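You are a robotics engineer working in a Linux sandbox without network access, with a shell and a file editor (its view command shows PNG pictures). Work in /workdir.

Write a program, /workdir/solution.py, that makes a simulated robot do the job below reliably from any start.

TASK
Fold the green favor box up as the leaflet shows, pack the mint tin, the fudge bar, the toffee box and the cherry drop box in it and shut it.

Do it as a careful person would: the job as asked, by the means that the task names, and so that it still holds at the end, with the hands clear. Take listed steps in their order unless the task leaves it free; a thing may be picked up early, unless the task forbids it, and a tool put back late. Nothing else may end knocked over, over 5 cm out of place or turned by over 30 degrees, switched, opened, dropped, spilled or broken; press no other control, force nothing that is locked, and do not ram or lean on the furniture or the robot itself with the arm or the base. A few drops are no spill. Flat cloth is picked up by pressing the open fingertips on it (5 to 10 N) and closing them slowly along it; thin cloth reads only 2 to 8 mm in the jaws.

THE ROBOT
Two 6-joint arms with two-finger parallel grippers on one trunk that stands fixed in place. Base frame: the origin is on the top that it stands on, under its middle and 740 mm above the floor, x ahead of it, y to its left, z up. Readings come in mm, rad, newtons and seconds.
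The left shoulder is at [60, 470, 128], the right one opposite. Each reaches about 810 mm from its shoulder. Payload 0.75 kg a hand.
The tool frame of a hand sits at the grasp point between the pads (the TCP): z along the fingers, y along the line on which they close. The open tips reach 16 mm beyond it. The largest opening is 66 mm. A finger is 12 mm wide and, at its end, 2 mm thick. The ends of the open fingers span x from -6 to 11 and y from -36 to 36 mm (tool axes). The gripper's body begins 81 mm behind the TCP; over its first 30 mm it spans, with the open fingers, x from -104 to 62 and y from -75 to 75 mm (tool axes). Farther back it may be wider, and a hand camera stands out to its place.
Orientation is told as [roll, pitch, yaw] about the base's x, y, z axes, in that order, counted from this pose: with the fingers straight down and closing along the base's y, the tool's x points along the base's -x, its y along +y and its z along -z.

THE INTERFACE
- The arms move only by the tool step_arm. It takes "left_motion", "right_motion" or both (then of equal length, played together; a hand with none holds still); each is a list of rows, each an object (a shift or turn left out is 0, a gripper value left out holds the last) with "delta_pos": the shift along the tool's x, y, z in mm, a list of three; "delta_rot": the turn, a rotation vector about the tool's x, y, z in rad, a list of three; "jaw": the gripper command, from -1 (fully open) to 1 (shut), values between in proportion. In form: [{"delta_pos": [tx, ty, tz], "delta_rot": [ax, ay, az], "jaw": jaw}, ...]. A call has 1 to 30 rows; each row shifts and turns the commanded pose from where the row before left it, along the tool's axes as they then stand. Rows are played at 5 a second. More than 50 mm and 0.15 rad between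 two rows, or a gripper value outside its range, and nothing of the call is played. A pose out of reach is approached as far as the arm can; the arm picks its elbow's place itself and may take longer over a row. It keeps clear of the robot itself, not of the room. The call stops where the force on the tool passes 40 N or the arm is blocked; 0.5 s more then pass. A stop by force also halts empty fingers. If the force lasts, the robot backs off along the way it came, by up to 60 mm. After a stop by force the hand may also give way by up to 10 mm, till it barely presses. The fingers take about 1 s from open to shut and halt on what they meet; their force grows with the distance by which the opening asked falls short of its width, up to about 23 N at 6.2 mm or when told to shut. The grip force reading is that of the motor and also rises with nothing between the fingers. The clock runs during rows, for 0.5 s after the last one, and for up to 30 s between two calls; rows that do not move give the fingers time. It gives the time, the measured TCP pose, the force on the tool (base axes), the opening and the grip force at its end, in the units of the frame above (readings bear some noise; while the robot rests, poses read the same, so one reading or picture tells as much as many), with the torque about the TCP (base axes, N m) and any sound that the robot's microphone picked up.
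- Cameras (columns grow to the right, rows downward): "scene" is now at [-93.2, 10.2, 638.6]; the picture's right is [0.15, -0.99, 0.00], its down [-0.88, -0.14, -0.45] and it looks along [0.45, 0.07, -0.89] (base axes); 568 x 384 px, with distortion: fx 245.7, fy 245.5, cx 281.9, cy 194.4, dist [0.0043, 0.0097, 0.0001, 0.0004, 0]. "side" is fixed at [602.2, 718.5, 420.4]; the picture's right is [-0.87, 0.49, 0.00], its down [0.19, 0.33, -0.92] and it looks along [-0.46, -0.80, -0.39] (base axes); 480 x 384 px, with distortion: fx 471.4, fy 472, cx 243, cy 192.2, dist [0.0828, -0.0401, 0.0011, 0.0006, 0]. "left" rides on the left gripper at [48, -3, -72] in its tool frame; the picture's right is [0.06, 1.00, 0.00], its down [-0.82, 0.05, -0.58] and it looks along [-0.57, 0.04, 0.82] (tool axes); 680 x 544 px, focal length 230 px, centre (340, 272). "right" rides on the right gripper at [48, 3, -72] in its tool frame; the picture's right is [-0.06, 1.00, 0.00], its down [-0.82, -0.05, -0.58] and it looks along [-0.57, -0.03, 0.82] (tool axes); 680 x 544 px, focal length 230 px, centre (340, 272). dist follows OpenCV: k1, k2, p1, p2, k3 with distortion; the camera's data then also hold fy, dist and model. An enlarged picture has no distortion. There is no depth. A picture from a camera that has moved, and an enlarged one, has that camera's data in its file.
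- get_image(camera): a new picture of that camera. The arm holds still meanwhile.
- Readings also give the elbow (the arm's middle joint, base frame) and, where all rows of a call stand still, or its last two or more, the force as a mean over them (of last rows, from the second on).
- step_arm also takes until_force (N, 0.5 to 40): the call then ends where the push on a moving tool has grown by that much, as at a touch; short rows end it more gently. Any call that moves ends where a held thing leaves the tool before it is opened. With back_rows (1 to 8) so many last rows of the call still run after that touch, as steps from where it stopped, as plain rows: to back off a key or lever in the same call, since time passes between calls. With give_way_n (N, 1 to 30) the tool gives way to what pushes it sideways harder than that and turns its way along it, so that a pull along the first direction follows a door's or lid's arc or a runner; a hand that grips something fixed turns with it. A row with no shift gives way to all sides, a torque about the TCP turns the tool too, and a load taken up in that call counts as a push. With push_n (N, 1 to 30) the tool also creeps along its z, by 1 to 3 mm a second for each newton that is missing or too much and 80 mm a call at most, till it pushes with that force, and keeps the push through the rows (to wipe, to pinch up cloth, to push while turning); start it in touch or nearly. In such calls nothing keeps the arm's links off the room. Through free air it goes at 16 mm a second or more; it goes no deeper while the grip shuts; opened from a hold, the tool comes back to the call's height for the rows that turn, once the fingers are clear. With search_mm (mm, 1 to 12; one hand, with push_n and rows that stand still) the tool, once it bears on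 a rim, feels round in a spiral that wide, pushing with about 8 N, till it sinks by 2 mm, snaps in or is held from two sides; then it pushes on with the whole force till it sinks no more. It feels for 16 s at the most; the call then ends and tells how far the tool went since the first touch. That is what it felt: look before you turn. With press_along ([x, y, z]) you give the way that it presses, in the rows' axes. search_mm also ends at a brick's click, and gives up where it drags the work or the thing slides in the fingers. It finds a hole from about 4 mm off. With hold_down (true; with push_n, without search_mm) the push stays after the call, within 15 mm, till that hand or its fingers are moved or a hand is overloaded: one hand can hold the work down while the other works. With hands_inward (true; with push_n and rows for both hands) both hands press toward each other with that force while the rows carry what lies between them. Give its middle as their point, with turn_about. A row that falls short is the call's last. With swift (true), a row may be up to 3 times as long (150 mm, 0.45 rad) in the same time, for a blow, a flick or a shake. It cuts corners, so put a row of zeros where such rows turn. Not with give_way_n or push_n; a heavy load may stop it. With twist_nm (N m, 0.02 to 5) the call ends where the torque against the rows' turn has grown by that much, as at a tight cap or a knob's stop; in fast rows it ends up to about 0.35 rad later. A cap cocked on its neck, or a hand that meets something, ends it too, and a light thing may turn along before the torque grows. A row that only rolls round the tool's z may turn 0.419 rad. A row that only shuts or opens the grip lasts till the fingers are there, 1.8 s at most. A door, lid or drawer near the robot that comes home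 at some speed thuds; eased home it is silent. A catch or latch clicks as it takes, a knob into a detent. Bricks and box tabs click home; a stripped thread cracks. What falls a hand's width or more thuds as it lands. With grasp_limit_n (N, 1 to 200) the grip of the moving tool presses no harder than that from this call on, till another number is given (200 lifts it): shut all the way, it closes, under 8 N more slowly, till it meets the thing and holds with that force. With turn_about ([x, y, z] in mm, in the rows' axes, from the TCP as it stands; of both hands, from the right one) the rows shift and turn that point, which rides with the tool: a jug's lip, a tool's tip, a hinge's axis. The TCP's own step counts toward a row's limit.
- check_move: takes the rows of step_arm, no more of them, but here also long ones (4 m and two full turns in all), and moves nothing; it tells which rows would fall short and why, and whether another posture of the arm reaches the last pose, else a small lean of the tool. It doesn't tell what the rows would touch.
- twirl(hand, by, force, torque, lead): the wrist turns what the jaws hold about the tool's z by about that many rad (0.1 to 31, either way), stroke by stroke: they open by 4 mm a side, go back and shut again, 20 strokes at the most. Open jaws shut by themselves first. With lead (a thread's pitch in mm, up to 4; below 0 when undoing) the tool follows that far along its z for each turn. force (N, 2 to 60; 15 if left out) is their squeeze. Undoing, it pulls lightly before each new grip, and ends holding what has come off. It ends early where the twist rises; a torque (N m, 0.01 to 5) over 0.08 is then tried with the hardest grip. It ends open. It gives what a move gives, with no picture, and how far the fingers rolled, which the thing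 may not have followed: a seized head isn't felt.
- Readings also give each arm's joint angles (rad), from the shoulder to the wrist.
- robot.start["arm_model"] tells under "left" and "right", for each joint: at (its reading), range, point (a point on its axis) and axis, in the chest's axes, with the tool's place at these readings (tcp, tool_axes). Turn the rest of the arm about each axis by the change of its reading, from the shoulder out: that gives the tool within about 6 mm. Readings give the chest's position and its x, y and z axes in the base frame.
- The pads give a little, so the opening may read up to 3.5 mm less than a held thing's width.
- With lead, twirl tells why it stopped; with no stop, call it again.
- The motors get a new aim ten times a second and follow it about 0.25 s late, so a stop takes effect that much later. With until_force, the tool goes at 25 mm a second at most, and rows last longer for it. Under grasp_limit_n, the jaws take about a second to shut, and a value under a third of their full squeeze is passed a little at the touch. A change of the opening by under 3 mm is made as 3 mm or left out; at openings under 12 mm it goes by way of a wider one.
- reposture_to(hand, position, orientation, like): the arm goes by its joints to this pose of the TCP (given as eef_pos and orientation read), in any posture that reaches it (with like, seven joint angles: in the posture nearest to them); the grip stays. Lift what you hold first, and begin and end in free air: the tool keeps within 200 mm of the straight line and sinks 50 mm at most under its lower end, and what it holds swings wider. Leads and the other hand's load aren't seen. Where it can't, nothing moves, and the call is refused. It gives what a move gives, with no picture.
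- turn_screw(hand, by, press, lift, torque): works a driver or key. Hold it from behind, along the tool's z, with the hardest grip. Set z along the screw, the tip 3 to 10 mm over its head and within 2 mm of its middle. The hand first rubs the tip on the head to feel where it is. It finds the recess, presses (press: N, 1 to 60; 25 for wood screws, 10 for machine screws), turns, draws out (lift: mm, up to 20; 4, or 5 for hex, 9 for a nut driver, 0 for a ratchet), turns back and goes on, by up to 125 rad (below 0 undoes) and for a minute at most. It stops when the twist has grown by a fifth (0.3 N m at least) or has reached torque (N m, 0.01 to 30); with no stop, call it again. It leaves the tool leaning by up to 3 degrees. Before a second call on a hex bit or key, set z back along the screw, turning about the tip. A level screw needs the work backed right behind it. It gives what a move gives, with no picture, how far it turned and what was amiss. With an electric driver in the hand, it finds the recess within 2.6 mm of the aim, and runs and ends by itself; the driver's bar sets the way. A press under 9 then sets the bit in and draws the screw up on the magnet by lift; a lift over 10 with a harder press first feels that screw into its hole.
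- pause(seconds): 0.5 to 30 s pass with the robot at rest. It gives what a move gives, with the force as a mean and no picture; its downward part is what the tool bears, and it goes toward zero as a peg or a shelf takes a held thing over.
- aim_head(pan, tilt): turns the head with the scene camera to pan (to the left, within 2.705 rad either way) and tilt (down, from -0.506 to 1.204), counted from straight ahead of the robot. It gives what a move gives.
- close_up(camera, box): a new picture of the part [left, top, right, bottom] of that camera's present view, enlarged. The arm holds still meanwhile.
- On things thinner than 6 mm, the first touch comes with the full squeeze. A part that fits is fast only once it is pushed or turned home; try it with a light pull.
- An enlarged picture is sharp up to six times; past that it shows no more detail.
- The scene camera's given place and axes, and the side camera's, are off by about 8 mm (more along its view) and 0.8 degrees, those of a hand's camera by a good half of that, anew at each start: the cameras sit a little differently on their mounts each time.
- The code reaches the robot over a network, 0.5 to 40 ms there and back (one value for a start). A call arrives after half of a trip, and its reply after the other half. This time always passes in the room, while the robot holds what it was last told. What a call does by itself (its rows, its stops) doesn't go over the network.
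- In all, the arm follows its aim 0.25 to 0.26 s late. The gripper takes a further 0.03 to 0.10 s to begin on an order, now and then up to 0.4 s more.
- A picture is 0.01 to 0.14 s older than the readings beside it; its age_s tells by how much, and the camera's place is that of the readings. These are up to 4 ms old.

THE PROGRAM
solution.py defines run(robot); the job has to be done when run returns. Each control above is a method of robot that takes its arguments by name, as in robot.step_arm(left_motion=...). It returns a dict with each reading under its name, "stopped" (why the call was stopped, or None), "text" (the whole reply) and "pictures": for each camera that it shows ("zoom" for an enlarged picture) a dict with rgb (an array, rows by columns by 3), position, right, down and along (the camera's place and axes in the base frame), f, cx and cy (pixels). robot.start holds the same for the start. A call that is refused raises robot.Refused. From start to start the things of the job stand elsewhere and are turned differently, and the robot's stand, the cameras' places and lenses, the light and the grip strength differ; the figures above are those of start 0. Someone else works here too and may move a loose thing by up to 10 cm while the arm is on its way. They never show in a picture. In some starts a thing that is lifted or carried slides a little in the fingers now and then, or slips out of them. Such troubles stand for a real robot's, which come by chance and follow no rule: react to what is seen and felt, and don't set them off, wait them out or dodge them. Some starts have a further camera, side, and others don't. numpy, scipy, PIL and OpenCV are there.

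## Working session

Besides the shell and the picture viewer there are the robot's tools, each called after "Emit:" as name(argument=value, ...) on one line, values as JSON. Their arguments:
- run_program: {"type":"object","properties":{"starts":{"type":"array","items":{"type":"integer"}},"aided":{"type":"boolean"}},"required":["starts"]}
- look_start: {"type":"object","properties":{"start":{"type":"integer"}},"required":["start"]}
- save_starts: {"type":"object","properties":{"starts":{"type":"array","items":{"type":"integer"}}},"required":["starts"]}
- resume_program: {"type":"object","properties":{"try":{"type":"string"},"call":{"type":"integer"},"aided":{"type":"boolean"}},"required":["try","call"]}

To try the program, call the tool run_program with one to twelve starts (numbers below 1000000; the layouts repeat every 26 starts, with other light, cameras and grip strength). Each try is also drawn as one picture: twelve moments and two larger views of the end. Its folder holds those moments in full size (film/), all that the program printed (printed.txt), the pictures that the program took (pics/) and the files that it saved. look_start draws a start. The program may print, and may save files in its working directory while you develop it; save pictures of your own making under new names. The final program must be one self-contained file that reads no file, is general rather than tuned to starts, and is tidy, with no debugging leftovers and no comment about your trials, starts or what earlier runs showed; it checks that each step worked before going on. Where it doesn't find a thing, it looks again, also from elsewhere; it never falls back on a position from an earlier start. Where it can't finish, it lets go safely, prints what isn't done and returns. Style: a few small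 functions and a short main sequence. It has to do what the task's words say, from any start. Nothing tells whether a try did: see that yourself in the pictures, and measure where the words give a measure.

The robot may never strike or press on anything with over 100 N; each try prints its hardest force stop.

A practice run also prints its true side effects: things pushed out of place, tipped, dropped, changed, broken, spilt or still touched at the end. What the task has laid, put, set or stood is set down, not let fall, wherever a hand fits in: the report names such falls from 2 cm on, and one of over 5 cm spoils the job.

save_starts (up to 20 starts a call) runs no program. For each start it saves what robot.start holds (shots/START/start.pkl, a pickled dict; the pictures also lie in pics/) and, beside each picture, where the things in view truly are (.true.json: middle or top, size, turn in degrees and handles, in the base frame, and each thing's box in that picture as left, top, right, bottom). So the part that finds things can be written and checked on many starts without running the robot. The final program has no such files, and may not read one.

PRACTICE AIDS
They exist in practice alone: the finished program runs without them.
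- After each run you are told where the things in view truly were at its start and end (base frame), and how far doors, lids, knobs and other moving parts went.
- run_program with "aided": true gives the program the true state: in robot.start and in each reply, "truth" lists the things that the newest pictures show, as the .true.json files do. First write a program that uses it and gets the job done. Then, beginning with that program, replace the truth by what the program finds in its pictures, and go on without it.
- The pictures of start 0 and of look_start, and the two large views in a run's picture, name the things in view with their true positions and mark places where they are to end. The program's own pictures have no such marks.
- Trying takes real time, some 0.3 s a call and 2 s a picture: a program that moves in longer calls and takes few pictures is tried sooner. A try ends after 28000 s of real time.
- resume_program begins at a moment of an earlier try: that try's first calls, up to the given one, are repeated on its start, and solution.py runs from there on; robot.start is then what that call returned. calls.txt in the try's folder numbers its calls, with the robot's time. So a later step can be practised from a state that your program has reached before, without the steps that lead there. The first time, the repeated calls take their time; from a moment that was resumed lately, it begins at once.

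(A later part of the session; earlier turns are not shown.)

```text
truly, at the end (base frame, mm): green favor box middle [253.0, 0.0, 2.0], turned -92.0 degrees; mint tin middle [283.0, -45.0, 12.0], turned 88.0 degrees; green favor box inside top [257.0, 0.0, 3.0], turned -92.0 degrees; fudge bar middle [289.0, 35.0, 12.0], turned -92.0 degrees; toffee box middle [246.0, 43.0, 12.0], turned 88.0 degrees; cherry drop box middle [241.0, -35.0, 12.0], turned -91.0 degrees; green favor box left wall top middle [256.0, 91.0, 54.0], turned to 91.2 degrees (shut 90.0, open 0.0); green favor box right wall top middle [250.0, -90.0, 54.0], turned to 91.4 degrees (shut 90.0, open 0.0); green favor box left outer wall middle [256.0, 94.0, 28.0], turned to 89.5 degrees (shut 90.0, open 0.0); green favor box left back ear middle [286.0, 89.0, 26.0], turned to 89.5 degrees (shut 90.0, open 0.0); green favor box right back ear middle [280.0, -91.0, 26.0], turned to 89.5 degrees (shut 90.0, open 0.0); green favor box right outer wall middle [250.0, -93.0, 28.0], turned to 89.5 degrees (shut 90.0, open 0.0); green favor box left inner wall middle [256.0, 87.0, 28.0], turned to 88.0 degrees (shut 90.0, open 0.0); green favor box left lid wing middle [256.0, 83.0, 33.0], turned to 88.8 degrees (shut 90.0, open 0.0); green favor box right inner wall middle [250.0, -86.0, 28.0], turned to 87.8 degrees (shut 90.0, open 0.0); green favor box left front ear middle [225.0, 92.0, 27.0], turned to 89.5 degrees (shut 90.0, open 0.0)
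truly, parts that move: green favor box left wall top turns from 90 (shut) to 0 (open) degrees: 0 at the start, 0 to 99 on the way, 91.2 at the end; green favor box left outer wall turns from 90 (shut) to 0 (open) degrees: -0 at the start, -0 to 90.5 on the way, 89.5 at the end; green favor box left inner wall turns from 90 (shut) to 0 (open) degrees: 0 at the start, 0 to 100.9 on the way, 88 at the end; green favor box left back ear turns from 90 (shut) to 0 (open) degrees: 0 at the start, -40.9 to 151.3 on the way, 89.5 at the end; green favor box left front ear turns from 90 (shut) to 0 (open) degrees: -0 at the start, -30.3 to 155.3 on the way, 89.5 at the end; green favor box right front ear turns from 90 (shut) to 0 (open) degrees: -0 at the start, -30.3 to 151.5 on the way, 89.5 at the end; green favor box left lid wing turns from 90 (shut) to 0 (open) degrees: 0 at the start, 0 to 110.8 on the way, 88.8 at the end; green favor box back wall turns from 90 (shut) to 0 (open) degrees: -0 at the start, -0.1 to 159.7 on the way, 91.4 at the end
The box is folded, packed and shut.

start 161184: the program ran to its end; ended at 779 s after 504 calls; force stops 0; side effects: none; picture: runs/098_start161184/film.png
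truly, at the start (base frame, mm): green favor box middle [243.0, -31.0, 2.0], turned 58.0 degrees; mint tin middle [171.0, -289.0, 9.0], turned -143.0 degrees; green favor box inside top [240.0, -29.0, 3.0], turned 58.0 degrees; fudge bar middle [345.0, -277.0, 9.0], turned 113.0 degrees; toffee box middle [321.0, 225.0, 9.0], turned 58.0 degrees; cherry drop box middle [86.0, 277.0, 9.0], turned 73.0 degrees; green favor box right wall top middle [323.0, 96.0, 2.0], turned to 0.0 degrees (shut 90.0, open 0.0); green favor box right inner wall middle [339.0, 121.0, 2.0], turned to 0.0 degrees (shut 90.0, open 0.0); green favor box right outer wall middle [307.0, 71.0, 2.0], turned to -0.0 degrees (shut 90.0, open 0.0); green favor box right front ear middle [370.0, 23.0, 2.0], turned to -0.0 degrees (shut 90.0, open 0.0); green favor box right back ear middle [237.0, 107.0, 2.0], turned to 0.0 degrees (shut 90.0, open 0.0); green favor box left front ear middle [249.0, -169.0, 2.0], turned to -0.0 degrees (shut 90.0, open 0.0); green favor box front wall middle [311.0, -74.0, 2.0], turned to 0.0 degrees (shut 90.0, open 0.0); green favor box left outer wall middle [179.0, -132.0, 2.0], turned to -0.0 degrees (shut 90.0, open 0.0); green favor box right lid wing middle [161.0, 140.0, 2.0], turned to 0.0 degrees (shut 90.0, open 0.0); green favor box back wall middle [175.0, 12.0, 2.0], turned to -0.0 degrees (shut 90.0, open 0.0)
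truly, at the end (base frame, mm): green favor box middle [240.0, 3.0, 2.0], turned -95.0 degrees; mint tin middle [269.0, -43.0, 12.0], turned -95.0 degrees; green favor box inside top [244.0, 3.0, 3.0], turned -95.0 degrees; fudge bar middle [278.0, 36.0, 12.0], turned 85.0 degrees; toffee box middle [235.0, 46.0, 12.0], turned 86.0 degrees; cherry drop box middle [225.0, -33.0, 12.0], turned 86.0 degrees; green favor box left wall top middle [247.0, 93.0, 55.0], turned to 90.3 degrees (shut 90.0, open 0.0); green favor box right wall top middle [233.0, -87.0, 55.0], turned to 89.9 degrees (shut 90.0, open 0.0); green favor box left outer wall middle [247.0, 96.0, 28.0], turned to 89.5 degrees (shut 90.0, open 0.0); green favor box left back ear middle [277.0, 90.0, 26.0], turned to 89.5 degrees (shut 90.0, open 0.0); green favor box right back ear middle [263.0, -89.0, 26.0], turned to 89.5 degrees (shut 90.0, open 0.0); green favor box right outer wall middle [233.0, -90.0, 28.0], turned to 89.5 degrees (shut 90.0, open 0.0); green favor box left lid wing middle [246.0, 85.0, 35.0], turned to 88.7 degrees (shut 90.0, open 0.0); green favor box left inner wall middle [247.0, 89.0, 29.0], turned to 88.9 degrees (shut 90.0, open 0.0); green favor box left front ear middle [216.0, 95.0, 27.0], turned to 89.5 degrees (shut 90.0, open 0.0); green favor box right lid wing middle [233.0, -79.0, 35.0], turned to 88.7 degrees (shut 90.0, open 0.0)
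truly, parts that move: green favor box right wall top turns from 90 (shut) to 0 (open) degrees: 0 at the start, 0 to 99 on the way, 89.9 at the end; green favor box right inner wall turns from 90 (shut) to 0 (open) degrees: 0 at the start, 0 to 109.5 on the way, 89.4 at the end; green favor box right outer wall turns from 90 (shut) to 0 (open) degrees: -0 at the start, -0 to 90.5 on the way, 89.5 at the end; green favor box right front ear turns from 90 (shut) to 0 (open) degrees: -0 at the start, -35 to 154.6 on the way, 89.5 at the end; green favor box right back ear turns from 90 (shut) to 0 (open) degrees: 0 at the start, -70.3 to 152.4 on the way, 89.5 at the end; green favor box left front ear turns from 90 (shut) to 0 (open) degrees: -0 at the start, -35 to 152.4 on the way, 89.5 at the end; green favor box front wall turns from 90 (shut) to 0 (open) degrees: 0 at the start, 0 to 148.5 on the way, 89.1 at the end; green favor box left outer wall turns from 90 (shut) to 0 (open) degrees: -0 at the start, -0 to 90.5 on the way, 89.5 at the end
Trouble: the cherry drop box is not where it was
Trouble: the cherry drop box had to be drawn clear first
The box is folded, packed and shut.

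start 621022: the program ran to its end; ended at 451 s after 275 calls; force stops 1, the hardest at 50 N; side effects: none; picture: runs/098_start621022/film.png
truly, at the start (base frame, mm): green favor box middle [173.0, -8.0, 2.0], turned 87.0 degrees; mint tin middle [201.0, -425.0, 9.0], turned 142.0 degrees; green favor box inside top [169.0, -8.0, 3.0], turned 87.0 degrees; fudge bar middle [297.0, -240.0, 9.0], turned 105.0 degrees; toffee box middle [62.0, 280.0, 9.0], turned 73.0 degrees; cherry drop box middle [237.0, 323.0, 9.0], turned -154.0 degrees; green favor box right front ear middle [258.0, 101.0, 2.0], turned to -0.0 degrees (shut 90.0, open 0.0); green favor box front wall middle [253.0, -12.0, 2.0], turned to 0.0 degrees (shut 90.0, open 0.0); green favor box right outer wall middle [179.0, 112.0, 2.0], turned to -0.0 degrees (shut 90.0, open 0.0); green favor box right wall top middle [180.0, 141.0, 2.0], turned to 0.0 degrees (shut 90.0, open 0.0); green favor box right inner wall middle [182.0, 171.0, 2.0], turned to 0.0 degrees (shut 90.0, open 0.0); green favor box left front ear middle [247.0, -125.0, 2.0], turned to -0.0 degrees (shut 90.0, open 0.0); green favor box right back ear middle [100.0, 109.0, 2.0], turned to 0.0 degrees (shut 90.0, open 0.0); green favor box left wall top middle [166.0, -158.0, 2.0], turned to 0.0 degrees (shut 90.0, open 0.0); green favor box left inner wall middle [165.0, -187.0, 2.0], turned to 0.0 degrees (shut 90.0, open 0.0); green favor box left outer wall middle [167.0, -128.0, 2.0], turned to -0.0 degrees (shut 90.0, open 0.0)
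truly, at the end (base frame, mm): green favor box middle [155.0, 335.0, 44.0], turned -135.0 degrees; mint tin middle [201.0, -425.0, 9.0], turned 142.0 degrees; green favor box inside top [158.0, 332.0, 41.0], turned -135.0 degrees; fudge bar middle [291.0, -272.0, 9.0], turned 90.0 degrees; toffee box middle [62.0, 280.0, 9.0], turned 73.0 degrees; cherry drop box middle [304.0, 335.0, 9.0], turned -99.0 degrees; green favor box left inner wall middle [263.0, 375.0, 81.0], turned to 61.6 degrees (shut 90.0, open 0.0); green favor box left wall top middle [270.0, 400.0, 71.0], turned to 36.7 degrees (shut 90.0, open 0.0); green favor box left front ear middle [220.0, 398.0, 85.0], turned to 88.4 degrees (shut 90.0, open 0.0); green favor box left lid wing middle [321.0, 314.0, 20.0], turned to -0.0 degrees (shut 90.0, open 0.0); green favor box left outer wall middle [244.0, 401.0, 56.0], turned to 51.5 degrees (shut 90.0, open 0.0); green favor box left back ear middle [250.0, 369.0, 34.0], turned to 87.1 degrees (shut 90.0, open 0.0); green favor box front wall middle [146.0, 344.0, 104.0], turned to 86.4 degrees (shut 90.0, open 0.0); green favor box lid middle [249.0, 243.0, 20.0], turned to -37.9 degrees (shut 90.0, open 0.0); green favor box back wall middle [196.0, 295.0, 14.0], turned to 82.0 degrees (shut 90.0, open 0.0); green favor box tuck flap middle [302.0, 190.0, 9.0], turned to 0.0 degrees (shut 90.0, open 0.0)
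truly, parts that move: green favor box right front ear turns from 90 (shut) to 0 (open) degrees: -0 at the start, -33.3 to 154.8 on the way, 89.5 at the end; green favor box front wall turns from 90 (shut) to 0 (open) degrees: 0 at the start, 0 to 148.1 on the way, 86.4 at the end; green favor box right outer wall turns from 90 (shut) to 0 (open) degrees: -0 at the start, -0 to 90.4 on the way, 89.6 at the end; green favor box right wall top turns from 90 (shut) to 0 (open) degrees: 0 at the start, 0 to 91.4 on the way, 75.3 at the end; green favor box right inner wall turns from 90 (shut) to 0 (open) degrees: 0 at the start, 0 to 109.5 on the way, 102.7 at the end; green favor box left front ear turns from 90 (shut) to 0 (open) degrees: -0 at the start, -33.3 to 152.7 on the way, 88.4 at the end; green favor box right back ear turns from 90 (shut) to 0 (open) degrees: 0 at the start, -35.7 to 152.1 on the way, 89.4 at the end; green favor box left wall top turns from 90 (shut) to 0 (open) degrees: 0 at the start, 0 to 78.4 on the way, 36.7 at the end
Trouble: a move was stopped: stopped in row 4 (left hand): the force on the tool passed its limit at 50 N (the readings are from after the stop); the commanded pose is now the measured one
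Stopped: the box is not as expected. Not done: fold the side walls; lock the tabs; pack the mint tin; pack the fudge bar; pack the toffee box; pack the cherry drop box; shut the lid

start 460268: the program ran to its end; ended at 775 s after 544 calls; force stops 0; side effects: none; picture: runs/098_start460268/film.png
truly, at the start (base frame, mm): green favor box middle [208.0, -30.0, 2.0], turned 90.0 degrees; mint tin middle [233.0, -315.0, 9.0], turned -48.0 degrees; green favor box inside top [204.0, -30.0, 3.0], turned 90.0 degrees; fudge bar middle [142.0, -334.0, 9.0], turned -105.0 degrees; toffee box middle [117.0, 328.0, 9.0], turned -106.0 degrees; cherry drop box middle [78.0, 213.0, 9.0], turned -122.0 degrees; green favor box right front ear middle [287.0, 84.0, 2.0], turned to -0.0 degrees (shut 90.0, open 0.0); green favor box right outer wall middle [208.0, 90.0, 2.0], turned to -0.0 degrees (shut 90.0, open 0.0); green favor box right wall top middle [207.0, 120.0, 2.0], turned to 0.0 degrees (shut 90.0, open 0.0); green favor box right inner wall middle [207.0, 149.0, 2.0], turned to 0.0 degrees (shut 90.0, open 0.0); green favor box front wall middle [289.0, -29.0, 2.0], turned to 0.0 degrees (shut 90.0, open 0.0); green favor box left front ear middle [288.0, -143.0, 2.0], turned to -0.0 degrees (shut 90.0, open 0.0); green favor box left inner wall middle [210.0, -209.0, 2.0], turned to 0.0 degrees (shut 90.0, open 0.0); green favor box left wall top middle [209.0, -180.0, 2.0], turned to 0.0 degrees (shut 90.0, open 0.0); green favor box left outer wall middle [209.0, -150.0, 2.0], turned to -0.0 degrees (shut 90.0, open 0.0); green favor box right back ear middle [128.0, 83.0, 2.0], turned to 0.0 degrees (shut 90.0, open 0.0)
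truly, at the end (base frame, mm): green favor box middle [242.0, 1.0, 2.0], turned -93.0 degrees; mint tin middle [271.0, -44.0, 12.0], turned -93.0 degrees; green favor box inside top [246.0, 1.0, 3.0], turned -93.0 degrees; fudge bar middle [279.0, 38.0, 12.0], turned -93.0 degrees; toffee box middle [235.0, 44.0, 12.0], turned -93.0 degrees; cherry drop box middle [228.0, -36.0, 12.0], turned -92.0 degrees; green favor box left wall top middle [246.0, 91.0, 54.0], turned to 91.2 degrees (shut 90.0, open 0.0); green favor box right wall top middle [237.0, -89.0, 55.0], turned to 90.6 degrees (shut 90.0, open 0.0); green favor box right back ear middle [267.0, -91.0, 26.0], turned to 89.5 degrees (shut 90.0, open 0.0); green favor box left outer wall middle [247.0, 94.0, 28.0], turned to 89.5 degrees (shut 90.0, open 0.0); green favor box right outer wall middle [237.0, -93.0, 28.0], turned to 89.5 degrees (shut 90.0, open 0.0); green favor box left back ear middle [276.0, 89.0, 26.0], turned to 89.5 degrees (shut 90.0, open 0.0); green favor box left inner wall middle [246.0, 87.0, 28.0], turned to 88.0 degrees (shut 90.0, open 0.0); green favor box left lid wing middle [246.0, 83.0, 33.0], turned to 88.8 degrees (shut 90.0, open 0.0); green favor box right inner wall middle [237.0, -85.0, 28.0], turned to 88.6 degrees (shut 90.0, open 0.0); green favor box right lid wing middle [237.0, -81.0, 33.0], turned to 88.8 degrees (shut 90.0, open 0.0)
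truly, parts that move: green favor box right front ear turns from 90 (shut) to 0 (open) degrees: -0 at the start, -34.8 to 154.3 on the way, 89.5 at the end; green favor box right outer wall turns from 90 (shut) to 0 (open) degrees: -0 at the start, -0 to 90.5 on the way, 89.5 at the end; green favor box right wall top turns from 90 (shut) to 0 (open) degrees: 0 at the start, 0 to 98.7 on the way, 90.6 at the end; green favor box right inner wall turns from 90 (shut) to 0 (open) degrees: 0 at the start, 0 to 100.5 on the way, 88.6 at the end; green favor box front wall turns from 90 (shut) to 0 (open) degrees: 0 at the start, 0 to 148.4 on the way, 89 at the end; green favor box left front ear turns from 90 (shut) to 0 (open) degrees: -0 at the start, -34.8 to 154.3 on the way, 89.5 at the end; green favor box left inner wall turns from 90 (shut) to 0 (open) degrees: 0 at the start, 0 to 103.7 on the way, 88 at the end; green favor box left wall top turns from 90 (shut) to 0 (open) degrees: 0 at the start, 0 to 95.2 on the way, 91.2 at the end
Trouble: the fudge bar had to be drawn clear first
Trouble: the toffee box had to be drawn clear first
The box is folded, packed and shut.

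start 27317: the program ran to its end; ended at 863 s after 571 calls; force stops 0; side effects: none; picture: runs/098_start27317/film.png
truly, at the start (base frame, mm): green favor box middle [273.0, -3.0, 2.0], turned 61.0 degrees; mint tin middle [213.0, -304.0, 9.0], turned -89.0 degrees; green favor box inside top [270.0, -1.0, 3.0], turned 61.0 degrees; fudge bar middle [79.0, -283.0, 9.0], turned -53.0 degrees; toffee box middle [243.0, 235.0, 9.0], turned -169.0 degrees; cherry drop box middle [35.0, 307.0, 9.0], turned -125.0 degrees; green favor box left front ear middle [286.0, -141.0, 2.0], turned to -0.0 degrees (shut 90.0, open 0.0); green favor box right outer wall middle [332.0, 101.0, 2.0], turned to -0.0 degrees (shut 90.0, open 0.0); green favor box right wall top middle [346.0, 127.0, 2.0], turned to 0.0 degrees (shut 90.0, open 0.0); green favor box right inner wall middle [361.0, 153.0, 2.0], turned to 0.0 degrees (shut 90.0, open 0.0); green favor box right front ear middle [398.0, 57.0, 2.0], turned to -0.0 degrees (shut 90.0, open 0.0); green favor box right back ear middle [260.0, 134.0, 2.0], turned to 0.0 degrees (shut 90.0, open 0.0); green favor box front wall middle [343.0, -42.0, 2.0], turned to 0.0 degrees (shut 90.0, open 0.0); green favor box left outer wall middle [214.0, -108.0, 2.0], turned to -0.0 degrees (shut 90.0, open 0.0); green favor box left wall top middle [200.0, -134.0, 2.0], turned to 0.0 degrees (shut 90.0, open 0.0); green favor box back wall middle [203.0, 36.0, 2.0], turned to -0.0 degrees (shut 90.0, open 0.0)
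truly, at the end (base frame, mm): green favor box middle [239.0, -1.0, 2.0], turned -93.0 degrees; mint tin middle [268.0, -48.0, 12.0], turned -93.0 degrees; green favor box inside top [243.0, -1.0, 3.0], turned -93.0 degrees; fudge bar middle [275.0, 34.0, 12.0], turned -93.0 degrees; toffee box middle [232.0, 42.0, 12.0], turned -93.0 degrees; cherry drop box middle [224.0, -37.0, 12.0], turned -92.0 degrees; green favor box left wall top middle [243.0, 89.0, 55.0], turned to 90.2 degrees (shut 90.0, open 0.0); green favor box right wall top middle [234.0, -91.0, 55.0], turned to 90.1 degrees (shut 90.0, open 0.0); green favor box right back ear middle [264.0, -92.0, 26.0], turned to 89.5 degrees (shut 90.0, open 0.0); green favor box left outer wall middle [243.0, 93.0, 28.0], turned to 89.5 degrees (shut 90.0, open 0.0); green favor box left back ear middle [273.0, 88.0, 26.0], turned to 89.5 degrees (shut 90.0, open 0.0); green favor box right outer wall middle [234.0, -94.0, 28.0], turned to 89.5 degrees (shut 90.0, open 0.0); green favor box left inner wall middle [243.0, 86.0, 29.0], turned to 89.0 degrees (shut 90.0, open 0.0); green favor box left lid wing middle [243.0, 82.0, 33.0], turned to 88.8 degrees (shut 90.0, open 0.0); green favor box right inner wall middle [234.0, -87.0, 29.0], turned to 89.1 degrees (shut 90.0, open 0.0); green favor box right lid wing middle [235.0, -83.0, 33.0], turned to 88.8 degrees (shut 90.0, open 0.0)
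truly, parts that move: green favor box left front ear turns from 90 (shut) to 0 (open) degrees: -0 at the start, -36 to 151.5 on the way, 89.5 at the end; green favor box right outer wall turns from 90 (shut) to 0 (open) degrees: -0 at the start, -0 to 90.5 on the way, 89.5 at the end; green favor box right wall top turns from 90 (shut) to 0 (open) degrees: 0 at the start, 0 to 98.8 on the way, 90.1 at the end; green favor box right inner wall turns from 90 (shut) to 0 (open) degrees: 0 at the start, 0 to 110 on the way, 89.1 at the end; green favor box right front ear turns from 90 (shut) to 0 (open) degrees: -0 at the start, -36 to 154.3 on the way, 89.5 at the end; green favor box right back ear turns from 90 (shut) to 0 (open) degrees: 0 at the start, -70.9 to 153.6 on the way, 89.5 at the end; green favor box front wall turns from 90 (shut) to 0 (open) degrees: 0 at the start, 0 to 148.7 on the way, 89 at the end; green favor box left outer wall turns from 90 (shut) to 0 (open) degrees: -0 at the start, -0 to 90.5 on the way, 89.5 at the end
Trouble: the toffee box is not where it was
Trouble: the toffee box is not where it was
Trouble: the cherry drop box had to be drawn clear first
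The box is folded, packed and shut.

start 743956: the program ran to its end; ended at 776 s after 529 calls; force stops 0; side effects: none; picture: runs/098_start743956/film.png
truly, at the start (base frame, mm): green favor box middle [190.0, 52.0, 2.0], turned 119.0 degrees; mint tin middle [116.0, -332.0, 9.0], turned -158.0 degrees; green favor box inside top [186.0, 50.0, 3.0], turned 119.0 degrees; fudge bar middle [81.0, -240.0, 9.0], turned 50.0 degrees; toffee box middle [259.0, 279.0, 9.0], turned 176.0 degrees; cherry drop box middle [133.0, 328.0, 9.0], turned 146.0 degrees; green favor box left front ear middle [314.0, -8.0, 2.0], turned to -0.0 degrees (shut 90.0, open 0.0); green favor box left inner wall middle [277.0, -104.0, 2.0], turned to 0.0 degrees (shut 90.0, open 0.0); green favor box left wall top middle [263.0, -79.0, 2.0], turned to 0.0 degrees (shut 90.0, open 0.0); green favor box left outer wall middle [248.0, -53.0, 2.0], turned to -0.0 degrees (shut 90.0, open 0.0); green favor box front wall middle [260.0, 91.0, 2.0], turned to 0.0 degrees (shut 90.0, open 0.0); green favor box left back ear middle [176.0, -86.0, 2.0], turned to 0.0 degrees (shut 90.0, open 0.0); green favor box right front ear middle [204.0, 190.0, 2.0], turned to -0.0 degrees (shut 90.0, open 0.0); green favor box back wall middle [119.0, 13.0, 2.0], turned to -0.0 degrees (shut 90.0, open 0.0); green favor box right outer wall middle [131.0, 157.0, 2.0], turned to -0.0 degrees (shut 90.0, open 0.0); green favor box left lid wing middle [99.0, -115.0, 2.0], turned to 0.0 degrees (shut 90.0, open 0.0)
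truly, at the end (base frame, mm): green favor box middle [229.0, 3.0, 2.0], turned -92.0 degrees; mint tin middle [260.0, -43.0, 12.0], turned -92.0 degrees; green favor box inside top [233.0, 2.0, 3.0], turned -92.0 degrees; fudge bar middle [266.0, 39.0, 12.0], turned 88.0 degrees; toffee box middle [220.0, 43.0, 12.0], turned -92.0 degrees; cherry drop box middle [216.0, -34.0, 12.0], turned 89.0 degrees; green favor box left wall top middle [233.0, 93.0, 55.0], turned to 90.9 degrees (shut 90.0, open 0.0); green favor box right wall top middle [226.0, -88.0, 55.0], turned to 88.8 degrees (shut 90.0, open 0.0); green favor box left outer wall middle [233.0, 96.0, 28.0], turned to 89.5 degrees (shut 90.0, open 0.0); green favor box left back ear middle [262.0, 92.0, 26.0], turned to 89.5 degrees (shut 90.0, open 0.0); green favor box left lid wing middle [232.0, 85.0, 34.0], turned to 88.7 degrees (shut 90.0, open 0.0); green favor box left inner wall middle [232.0, 89.0, 28.0], turned to 88.3 degrees (shut 90.0, open 0.0); green favor box right back ear middle [256.0, -89.0, 26.0], turned to 89.5 degrees (shut 90.0, open 0.0); green favor box right outer wall middle [226.0, -91.0, 28.0], turned to 89.5 degrees (shut 90.0, open 0.0); green favor box left front ear middle [202.0, 94.0, 27.0], turned to 89.5 degrees (shut 90.0, open 0.0); green favor box right inner wall middle [226.0, -84.0, 29.0], turned to 90.4 degrees (shut 90.0, open 0.0)
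truly, parts that move: green favor box left front ear turns from 90 (shut) to 0 (open) degrees: -0 at the start, -38.3 to 155.9 on the way, 89.5 at the end; green favor box left inner wall turns from 90 (shut) to 0 (open) degrees: 0 at the start, 0 to 109.9 on the way, 88.3 at the end; green favor box left wall top turns from 90 (shut) to 0 (open) degrees: 0 at the start, 0 to 98.9 on the way, 90.9 at the end; green favor box left outer wall turns from 90 (shut) to 0 (open) degrees: -0 at the start, -0 to 90.5 on the way, 89.5 at the end; green favor box front wall turns from 90 (shut) to 0 (open) degrees: 0 at the start, 0 to 149.2 on the way, 89 at the end; green favor box left back ear turns from 90 (shut) to 0 (open) degrees: 0 at the start, -40.2 to 149.8 on the way, 89.5 at the end; green favor box right front ear turns from 90 (shut) to 0 (open) degrees: -0 at the start, -38.3 to 153.3 on the way, 89.5 at the end; green favor box back wall turns from 90 (shut) to 0 (open) degrees: -0 at the start, -0.1 to 158.7 on the way, 91.4 at the end
Trouble: the mint tin had to be drawn clear first
Trouble: the cherry drop box had to be drawn clear first
The box is folded, packed and shut.

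start 794137: the program ran to its end; ended at 784 s after 488 calls; force stops 0; side effects: none; picture: runs/098_start794137/film.png
truly, at the start (base frame, mm): green favor box middle [246.0, 55.0, 2.0], turned 97.0 degrees; mint tin middle [312.0, -305.0, 9.0], turned 10.0 degrees; green favor box inside top [242.0, 54.0, 3.0], turned 97.0 degrees; fudge bar middle [221.0, -240.0, 9.0], turned -165.0 degrees; toffee box middle [316.0, 339.0, 9.0], turned 43.0 degrees; cherry drop box middle [86.0, 256.0, 9.0], turned -15.0 degrees; green favor box left front ear middle [339.0, -48.0, 2.0], turned to -0.0 degrees (shut 90.0, open 0.0); green favor box right front ear middle [311.0, 177.0, 2.0], turned to -0.0 degrees (shut 90.0, open 0.0); green favor box left inner wall middle [268.0, -123.0, 2.0], turned to 0.0 degrees (shut 90.0, open 0.0); green favor box left wall top middle [265.0, -94.0, 2.0], turned to 0.0 degrees (shut 90.0, open 0.0); green favor box left outer wall middle [261.0, -64.0, 2.0], turned to -0.0 degrees (shut 90.0, open 0.0); green favor box front wall middle [326.0, 65.0, 2.0], turned to 0.0 degrees (shut 90.0, open 0.0); green favor box right outer wall middle [231.0, 174.0, 2.0], turned to -0.0 degrees (shut 90.0, open 0.0); green favor box right wall top middle [227.0, 203.0, 2.0], turned to 0.0 degrees (shut 90.0, open 0.0); green favor box right inner wall middle [224.0, 232.0, 2.0], turned to 0.0 degrees (shut 90.0, open 0.0); green favor box left back ear middle [182.0, -68.0, 2.0], turned to 0.0 degrees (shut 90.0, open 0.0)
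truly, at the end (base frame, mm): green favor box middle [234.0, 1.0, 2.0], turned -92.0 degrees; mint tin middle [264.0, -46.0, 12.0], turned 88.0 degrees; green favor box inside top [238.0, 0.0, 3.0], turned -92.0 degrees; fudge bar middle [270.0, 36.0, 12.0], turned -93.0 degrees; toffee box middle [227.0, 43.0, 12.0], turned -93.0 degrees; cherry drop box middle [221.0, -35.0, 12.0], turned -92.0 degrees; green favor box left wall top middle [238.0, 91.0, 55.0], turned to 90.2 degrees (shut 90.0, open 0.0); green favor box right wall top middle [230.0, -90.0, 55.0], turned to 88.4 degrees (shut 90.0, open 0.0); green favor box left outer wall middle [238.0, 94.0, 28.0], turned to 89.5 degrees (shut 90.0, open 0.0); green favor box left back ear middle [268.0, 89.0, 26.0], turned to 89.5 degrees (shut 90.0, open 0.0); green favor box left inner wall middle [238.0, 87.0, 29.0], turned to 89.0 degrees (shut 90.0, open 0.0); green favor box left lid wing middle [237.0, 83.0, 34.0], turned to 88.7 degrees (shut 90.0, open 0.0); green favor box right back ear middle [260.0, -91.0, 26.0], turned to 89.5 degrees (shut 90.0, open 0.0); green favor box right outer wall middle [230.0, -93.0, 28.0], turned to 89.5 degrees (shut 90.0, open 0.0); green favor box left front ear middle [207.0, 92.0, 27.0], turned to 89.5 degrees (shut 90.0, open 0.0); green favor box right inner wall middle [230.0, -86.0, 29.0], turned to 90.9 degrees (shut 90.0, open 0.0)
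truly, parts that move: green favor box left front ear turns from 90 (shut) to 0 (open) degrees: -0 at the start, -32.7 to 150.8 on the way, 89.5 at the end; green favor box right front ear turns from 90 (shut) to 0 (open) degrees: -0 at the start, -32.7 to 154 on the way, 89.5 at the end; green favor box left inner wall turns from 90 (shut) to 0 (open) degrees: 0 at the start, 0 to 110.3 on the way, 89 at the end; green favor box left wall top turns from 90 (shut) to 0 (open) degrees: 0 at the start, 0 to 98.5 on the way, 90.2 at the end; green favor box left outer wall turns from 90 (shut) to 0 (open) degrees: -0 at the start, -0 to 90.5 on the way, 89.5 at the end; green favor box front wall turns from 90 (shut) to 0 (open) degrees: 0 at the start, 0 to 147.9 on the way, 89.1 at the end; green favor box right outer wall turns from 90 (shut) to 0 (open) degrees: -0 at the start, -0 to 90.5 on the way, 89.5 at the end; green favor box right wall top turns from 90 (shut) to 0 (open) degrees: 0 at the start, 0 to 99.2 on the way, 88.4 at the end
The box is folded, packed and shut.
```

View /workdir/runs/098_start621022/film.png

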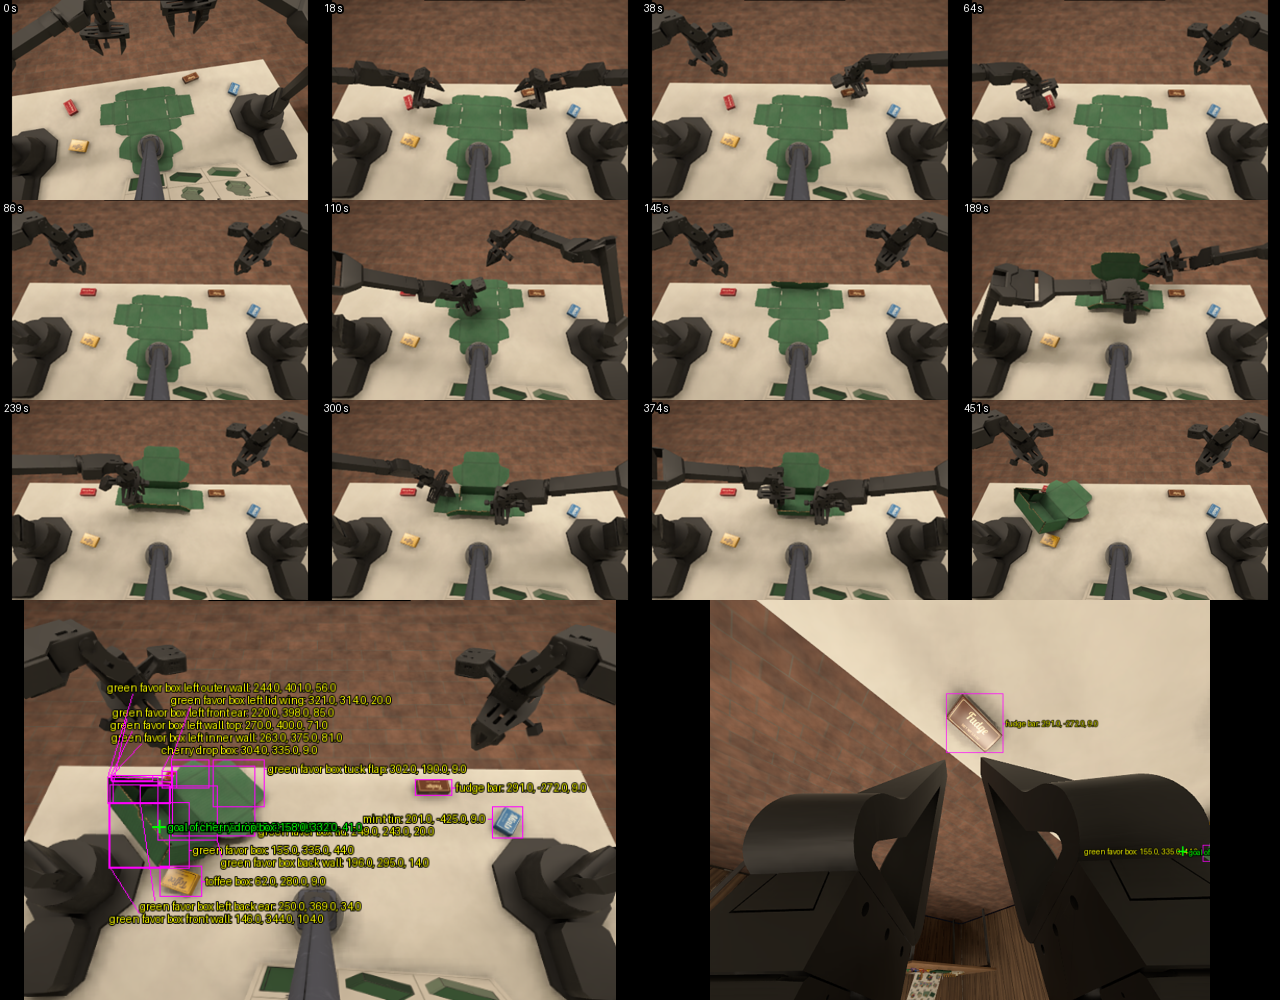

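```bash
cd /workdir; ls runs/098_start621022/pics | grep png | tr '\n' ' '; echo; ls runs/098_start621022/film; sed -n 195,280p runs/098_start621022/calls.txt | cut -c1-200 | tr '\n' ';'; echo; cat dev/mk.sh; wc -l dev/*.py; sed -n 1,200p dev/dbg.py
```

```text
000_left.png 000_right.png 000_scene.png 000_side.png 002_scene.png 004_scene.png 005_left.png 006_right.png 008_left.png 009_right.png 012_left.png 013_right.png 016_left.png 017_right.png 019_left.png 020_right.png 023_left.png 024_right.png 025_zoom.png 026_scene.png 028_zoom.png 029_zoom.png 034_right.png 036_right.png 047_right.png 064_left.png 066_left.png 083_left.png 098_zoom.png 099_zoom.png 105_zoom.png 107_zoom.png 110_zoom.png 117_zoom.png 123_zoom.png 135_zoom.png 150_zoom.png 187_zoom.png 193_zoom.png 215_zoom.png 234_zoom.png 235_zoom.png 295_zoom.png 296_zoom.png 312_zoom.png 313_zoom.png 
00_0s.png
01_18s.png
02_38s.png
03_64s.png
04_86s.png
05_110s.png
06_145s.png
07_189s.png
08_239s.png
09_300s.png
10_374s.png
11_451s.png
195 315.7 s step_arm;196 317.0 s step_arm;197 318.4 s step_arm;198 319.5 s step_arm;199 320.2 s step_arm;200 325.8 s step_arm;201 325.8 s close_up;202 326.0 s close_up;203 331.9 s step_arm;204 333.2 s step_arm;205 333.9 s step_arm;206 334.6 s step_arm;207 335.4 s step_arm;208 336.5 s step_arm;209 342.0 s step_arm;210 343.4 s step_arm;211 344.7 s step_arm;212 346.2 s step_arm;213 347.5 s step_arm;214 348.6 s step_arm;215 355.2 s step_arm;216 356.7 s step_arm;217 358.1 s step_arm;218 359.2 s step_arm;219 360.5 s step_arm;220 361.6 s step_arm;221 362.5 s step_arm;222 363.9 s step_arm;223 366.0 s step_arm;224 368.7 s step_arm;225 369.8 s step_arm;226 370.8 s step_arm;227 372.0 s step_arm;228 372.7 s step_arm;229 373.4 s step_arm;230 374.3 s step_arm;231 379.7 s step_arm;232 380.8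 s step_arm;233 381.9 s step_arm;234 387.7 s step_arm;235 389.3 s step_arm;236 390.0 s step_arm;237 390.7 s step_arm;238 391.8 s step_arm;239 393.1 s step_arm;240 394.0 s step_arm;241 394.9 s step_arm;242 396.2 s step_arm;243 398.4 s step_arm;244 401.1 s step_arm;245 402.2 s step_arm;246 403.1 s step_arm;247 404.4 s step_arm;248 405.1 s step_arm;249 405.8 s step_arm;250 406.9 s step_arm;251 412.2 s step_arm;252 413.2 s step_arm;253 414.8 s step_arm;254 415.5 s step_arm;255 416.2 s step_arm;256 418.9 s step_arm;257 418.9 s close_up;258 419.9 s close_up;259 425.8 s step_arm;260 427.1 s step_arm;261 428.4 s step_arm;262 429.1 s step_arm;263 429.8 s step_arm;264 430.5 s step_arm;265 431.6 s step_arm;266 436.6 s step_arm;267 438.2 s step_arm;268 439.4 s step_arm;269 440.5 s step_arm;270 442.0 s step_arm;271 443.1 s step_arm;272 448.1 s step_arm;273 448.1 s close_up;274 449.2 s close_up;275 451.0 s step_arm;
#!/bin/bash
# usage: mk.sh < experiment
cd /workdir; cat dev/p[0-9]_*.py dev/dbg.py dev/stages.py - > solution.py
    77 dev/base0.py
    26 dev/cal1.py
    35 dev/cal2.py
    84 dev/col.py
   156 dev/dbg.py
    16 dev/degrade.py
    37 dev/dry.py
     7 dev/ed.py
    10 dev/ends.py
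    22 dev/final.py
    61 dev/flat.py
    20 dev/fr1.py
    21 dev/inject.py
     9 dev/layouts.py
    22 dev/off.py
    23 dev/off1.py
   219 dev/p1_model.py
   326 dev/p2_see.py
   216 dev/p3_move.py
    50 dev/p4_cal.py
   361 dev/p5_fold.py
   315 dev/p6_pack.py
   152 dev/p7_lid.py
    60 dev/p8_run.py
    20 dev/rect.py
     8 dev/sheet.py
     6 dev/stages.py
    12 dev/tab.py
    18 dev/tip1.py
    60 dev/tip2.py
    11 dev/undef.py
  2460 total


# ---- development only
import pickle, sys, time, os
np.set_printoptions(precision=1, suppress=True, linewidth=220)
LOG = open('log.txt', 'w') if __name__ != '__main__' else sys.stdout
def log(*a):
    print(*a, file=LOG); LOG.flush()
def overlay(view, name=None):
    im = view.picture.rgb[..., ::-1].copy()
    which, locate, normal = view.outline()
    for u, v in locate(): im[int(v + .5), int(u + .5)] = (0, 0, 255)
    if name: cv2.imwrite(name, im)
    return im
def true_box(truth):
    M={'left front ear':(79.1,-113.4),'right front ear':(79.1,113.4),'left outer wall':(0,-120.1),'right outer wall':(0,120.1),'left wall top':(0,-149.8),'right wall top':(0,149.8),'left inner wall':(0,-179.1),'right inner wall':(0,179.1),'left back ear':(-79.1,-113.4),'right back ear':(-79.1,113.4),'':(0,0)}
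    A=[];B=[]
    for t in truth:
        n=t['name'][len('green favor box '):]
        if t['name'].startswith('green') and n in M: A.append(complex(*M[n]));B.append(complex(*t['centre'][:2]))
    A=np.array(A);B=np.array(B); r=((B-B.mean())*np.conj(A-A.mean())).sum(); r/=abs(r); o=B.mean()-r*A.mean()
    return np.array([o.real,o.imag,np.degrees(np.angle(r))])
TN = {'front wall':'front','back wall':'back','lid':'lid'}
for w_, m_ in (('left','-'),('right','+')):
    TN.update({w_+' front ear':'front ear'+m_, w_+' back ear':'back ear'+m_, w_+' outer wall':'outer'+m_, w_+' wall top':'top'+m_, w_+' inner wall':'inner'+m_, w_+' lid wing':'wing'+m_})
def truth_line(reply):
    out = []
    for t in reply.get('truth') or []:
        n = t['name'][len('green favor box '):]
        if t['name'] == 'green favor box': out.insert(0, f"box{t['centre']}y{t['yaw']-90:.0f}t{t['tilt']}")
        elif 'now' in t and abs(t['now']) > 0.5: out.append(f"{TN.get(n, n)}={t['now']:.0f}")
    return ' '.join(out)
class Counted:
    def __init__(self, robot, n=0):
        self.r, self.n, self.start, self.last, self.moved = robot, n, robot.start, robot.start, robot.start
        self.Refused = robot.Refused
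    def __getattr__(self, k):
        def f(**a):
            self.n += 1; self.last = getattr(self.r, k)(**a)
            if 'left_force' in self.last: self.moved = self.last
            if 'sound' in self.last['text'] or 'click' in self.last['text']: log('  SOUND', [l for l in self.last['text'].split('\n') if 'sound' in l or 'click' in l])
            if k == 'step_arm' and 'short' in self.last['text']: log('  SHORT', [l[:200] for l in self.last['text'].split('\n') if 'short' in l])
            return self.last
        return f
def ckpt(rig, name):
    robot = rig.robot; rig.robot = None
    d = dict(n=robot.n, rig={k: v for k, v in rig.__dict__.items() if k not in ('belief', 'arms', 'left', 'right', 'scene')}, scene=rig.scene.__dict__,
             x=rig.belief.x, P=rig.belief.P, start=rig.first, arms=[{k: v for k, v in a.__dict__.items() if k not in ('belief', 'chain')} for a in rig.arms])
    pickle.dump(d, open(f'ck_{name}.pkl', 'wb')); rig.robot = robot; log('CKPT', name, 'call', robot.n, 't', robot.moved['time_s'])
def fresh(robot):
    rig = Rig(Counted(robot)); rig.first = robot.start; return rig
def restore(robot, path):
    d = pickle.load(open(path, 'rb'))
    class F: start = d['start']
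    rig = Rig(F); rig.__dict__.update(d['rig']); rig.robot = Counted(robot, d['n']); rig.belief.x, rig.belief.P = d['x'], d['P']; rig.scene.__dict__ = d['scene']
    for a, s in zip(rig.arms, d['arms']): s.pop('goal', 0); a.__dict__.update(s)
    return rig
SNAPS = []; SNAP = False
LAST = {}
def state(rig, tag=''):
    B = np.linalg.inv(rig.belief.box()); I = lambda v: ','.join(str(int(round(x))) for x in v)
    arms = [f"{a.hand[0].upper()} {I((B @ a.tip())[:3, 3])} e{I(B[:3,:3] @ (a.tip() - a.goal)[:3, 3])} F{I(rig.robot.moved[a.hand + '_force'])} g{a.gap:.0f}" for a in rig.arms if a.tip()[2, 3] < 160]
    now = truth_now(rig.robot.last); new = {k: v for k, v in now.items() if np.abs(np.subtract(LAST.get(k, 0), v)).max() > 1.4}; LAST.update(new)
    log(f'{tag:8s}', *arms, '|', *[f'{k}={I(np.atleast_1d(v))}' for k, v in new.items()])
def truth_now(reply):
    out = {}
    for t in reply.get('truth') or []:
        n = t['name'][len('green favor box '):]
        if t['name'] == 'green favor box': out['box'] = (*t['centre'], t['yaw'] - 90, t['tilt'])
        elif 'now' in t: out[TN.get(n, n)] = t['now']
        elif not t['name'].startswith('green') and 'yaw' in t: out[t['name'][:5]] = (*t['centre'], t['yaw'])
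    return out
def snap(rig, tag='', at=(0, 0, 30), size=330, cams=('side', 'scene')):
    if not SNAP: return state(rig, tag)
    P = apply(rig.belief.box(), at); ims = []
    for cam in cams:
        if cam in HANDS:
            im = rig.robot.get_image(camera=cam)['pictures'][cam]['rgb']
        else:
            pic = rig.first['pictures'][cam]; H, W = pic['rgb'].shape[:2]; d = P - pic['position']; z = d @ pic['along']
            c = np.array([pic['cx'] + pic['f'] * (d @ pic['right']) / z, pic['cy'] + pic['f'] * (d @ pic['down']) / z]); w = min(W, size * pic['f'] / z); h = w * H / W
            x = float(np.clip(c[0] - w / 2, 0, W - w)); y = float(np.clip(c[1] - h / 2, 0, H - h))
            im = rig.robot.close_up(camera=cam, box=[x, y, x + w, y + h])['pictures']['zoom']['rgb']
        im = cv2.resize((255 * (im[..., ::-1] / 255.) ** .75).astype(np.uint8), (400, 300), interpolation=cv2.INTER_AREA)
        cv2.putText(im, tag, (4, 16), 0, .55, (0, 0, 255), 2); SNAPS.append(im)
    n = 4 if len(SNAPS) > 3 else len(SNAPS); L = SNAPS + [0 * SNAPS[0]] * (-len(SNAPS) % n)
    cv2.imwrite('snaps.png', np.vstack([np.hstack(L[i:i + n]) for i in range(0, len(L), n)]))
    state(rig, tag)
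def run(robot):
    import traceback
    try: experiment(robot)
    except Exception: log(traceback.format_exc()[-900:])
TRACE = []
_play = Rig.play
def play(self, rows, gap=None, **o):
    _play(self, rows, gap, **o)
    for arm in rows:
        TRACE.append(dict(hand=arm.hand, q=arm.q.copy(), aim=arm.aim.copy(), sent=arm.chain.solve(arm.command, arm.aim)[0], heading=arm.heading.copy(), push=arm.push.copy(), t=self.reply['time_s'], F=self.reply[arm.hand + '_force'], tip=arm.tip(), n=len(rows[arm])))
    if len(TRACE) % 20 < 2: pickle.dump(TRACE, open('trace.pkl', 'wb'))
Rig.play = play
FULL = False
def full(rig, tag):
    if not FULL and not tag.startswith('##'): return state(rig, tag)
    t = rig.robot.get_image(camera='side')['truth'] if 'side' in rig.first['pictures'] else []
    rig.robot.get_image(camera='scene'); rig.robot.last = {'truth': t + rig.robot.last['truth']}; state(rig, tag)
import itertools
from scipy.spatial import ConvexHull
def cube(x,y,z): return np.array(list(itertools.product(x,y,z)),float)
def hand_parts(gap):
    P = {}
    for s,n in ((1,'f+'),(-1,'f-')):
        g = gap/2
        P[n] = np.vstack([cube((-5.5,5.5),(g,g+2.5),(0,)), cube((-22,17.5),(g,g+24.5),(-50,))])*(1,s,1)
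        P[n+'u'] = np.vstack([cube((-22,17.5),(g+2,g+24.5),(-50,)), cube((-27,24),(g+3,g+27),(-68,)), cube((-24,18),(g,g+27),(-95,))])*(1,s,1)
    P['rail'] = cube((-24,20),(-75,75),(-95,-119)); P['motor'] = cube((-30,30),(-38,38),(-119,-216))
    P['d405'] = np.vstack([cube((-107,-60),(-23,23),(-100,-145)), cube((-20,),(-23,23),(-115,-150))]); P['cam'] = cube((26,60),(-19,19),(-76,-110))
    return {n: (ConvexHull(p).equations, np.vstack([p, (p[:, None] + p[None]).reshape(-1, 3) / 2])) for n, p in P.items()}
PPTS = []
for k_ in range(len(NAMES)):
    r_, c_ = np.nonzero(PANEL_MAP[::6, ::6] == k_); PPTS.append(np.vstack([np.c_[c_*6-280, r_*6-240, 0*r_+1.5], EDGE_POINT[EDGE_PANEL == k_]]))
def clearance(rig, ways, gaps, lim=15):
    pts = [apply(T, p) for T, p in zip(rig.belief.panels(), PPTS)]; own = np.concatenate([[k]*len(p) for k, p in enumerate(pts)]); pts = np.vstack(pts); worst = {}
    M = {a: hand_parts(max(a.gap, gaps.get(a, 0))) for a in rig.arms}
    n = len(next(iter(ways.values())))
    for i in range(n):
        Ts = {a: a.tip(ways[a][i] if a in ways else a.aim) for a in rig.arms}
        for a in ways:
            b = rig.arms[a is rig.left]; I = np.linalg.inv(Ts[a]); loc = apply(I, pts); oth = apply(I @ Ts[b], np.vstack([v for _, v in M[b].values()]))
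            for name, (eq, v) in M[a].items():
                d = (loc @ eq[:, :3].T + eq[:, 3]).max(1); w = apply(Ts[a], v)
                for what, dd in ((NAMES[own[d.argmin()]], d.min() - 1.5), ('table', w[:, 2].min() - 12), ('hand', (oth @ eq[:, :3].T + eq[:, 3]).max(1).min() - 10),
                                 ('pole', (np.hypot(w[:, 0] - 30 + 0.2 * w[:, 2], w[:, 1]) - np.where(w[:, 2] < 25, 45, 20)).min() - 10)):
                    key = (a.hand[0], what)
                    if dd < worst.get(key, (lim,))[0]: worst[key] = (round(dd), name, f'{i}/{n}')
    if worst: log('  CLOSE', worst)
_swing = Rig.swing
def swing(self, goals, gap=None):
    def spy(self_, plans, g=None, **o):
        Rig.play = play
        clearance(self, {a: [q for q, _ in p] for a, p in plans.items()}, gap or {}); play(self_, plans, g, **o)
    Rig.play = spy
    try: _swing(self, goals, gap)
    finally: Rig.play = play
Rig.swing = swing

def versus(rig, tag, name, score, place):
    t = [t for t in rig.robot.last.get('truth') or [] if t['name'] == name]
    e = '' if not t or place is None else np.r_[place[:2] - t[0]['centre'][:2], (place[2] - t[0]['yaw'] + 90) % 180 - 90]
    log(' ', tag, name[:5], round(score, 2), place, 'err', e)
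def tabs(rig, tag=''):
    n = truth_now(rig.robot.last); out = []
    for m in '+-':
        if all(k + m in n for k in ('outer', 'top', 'inner')):
            o, t, i = (n[k + m] for k in ('outer', 'top', 'inner')); a = np.radians(np.cumsum([o, t, i])); L = np.array([53, 7, 53])
            out.append(f"{m} {o:.1f} {t:.1f} {i:.1f} y{93.2 + L @ np.cos(a):.1f} z{1.5 + L @ np.sin(a):.1f}")
    log(f'   tab {tag:8s}', *out, 'clicks', rig.clicks, 'gaps', [round(a.gap, 1) for a in rig.arms])
```

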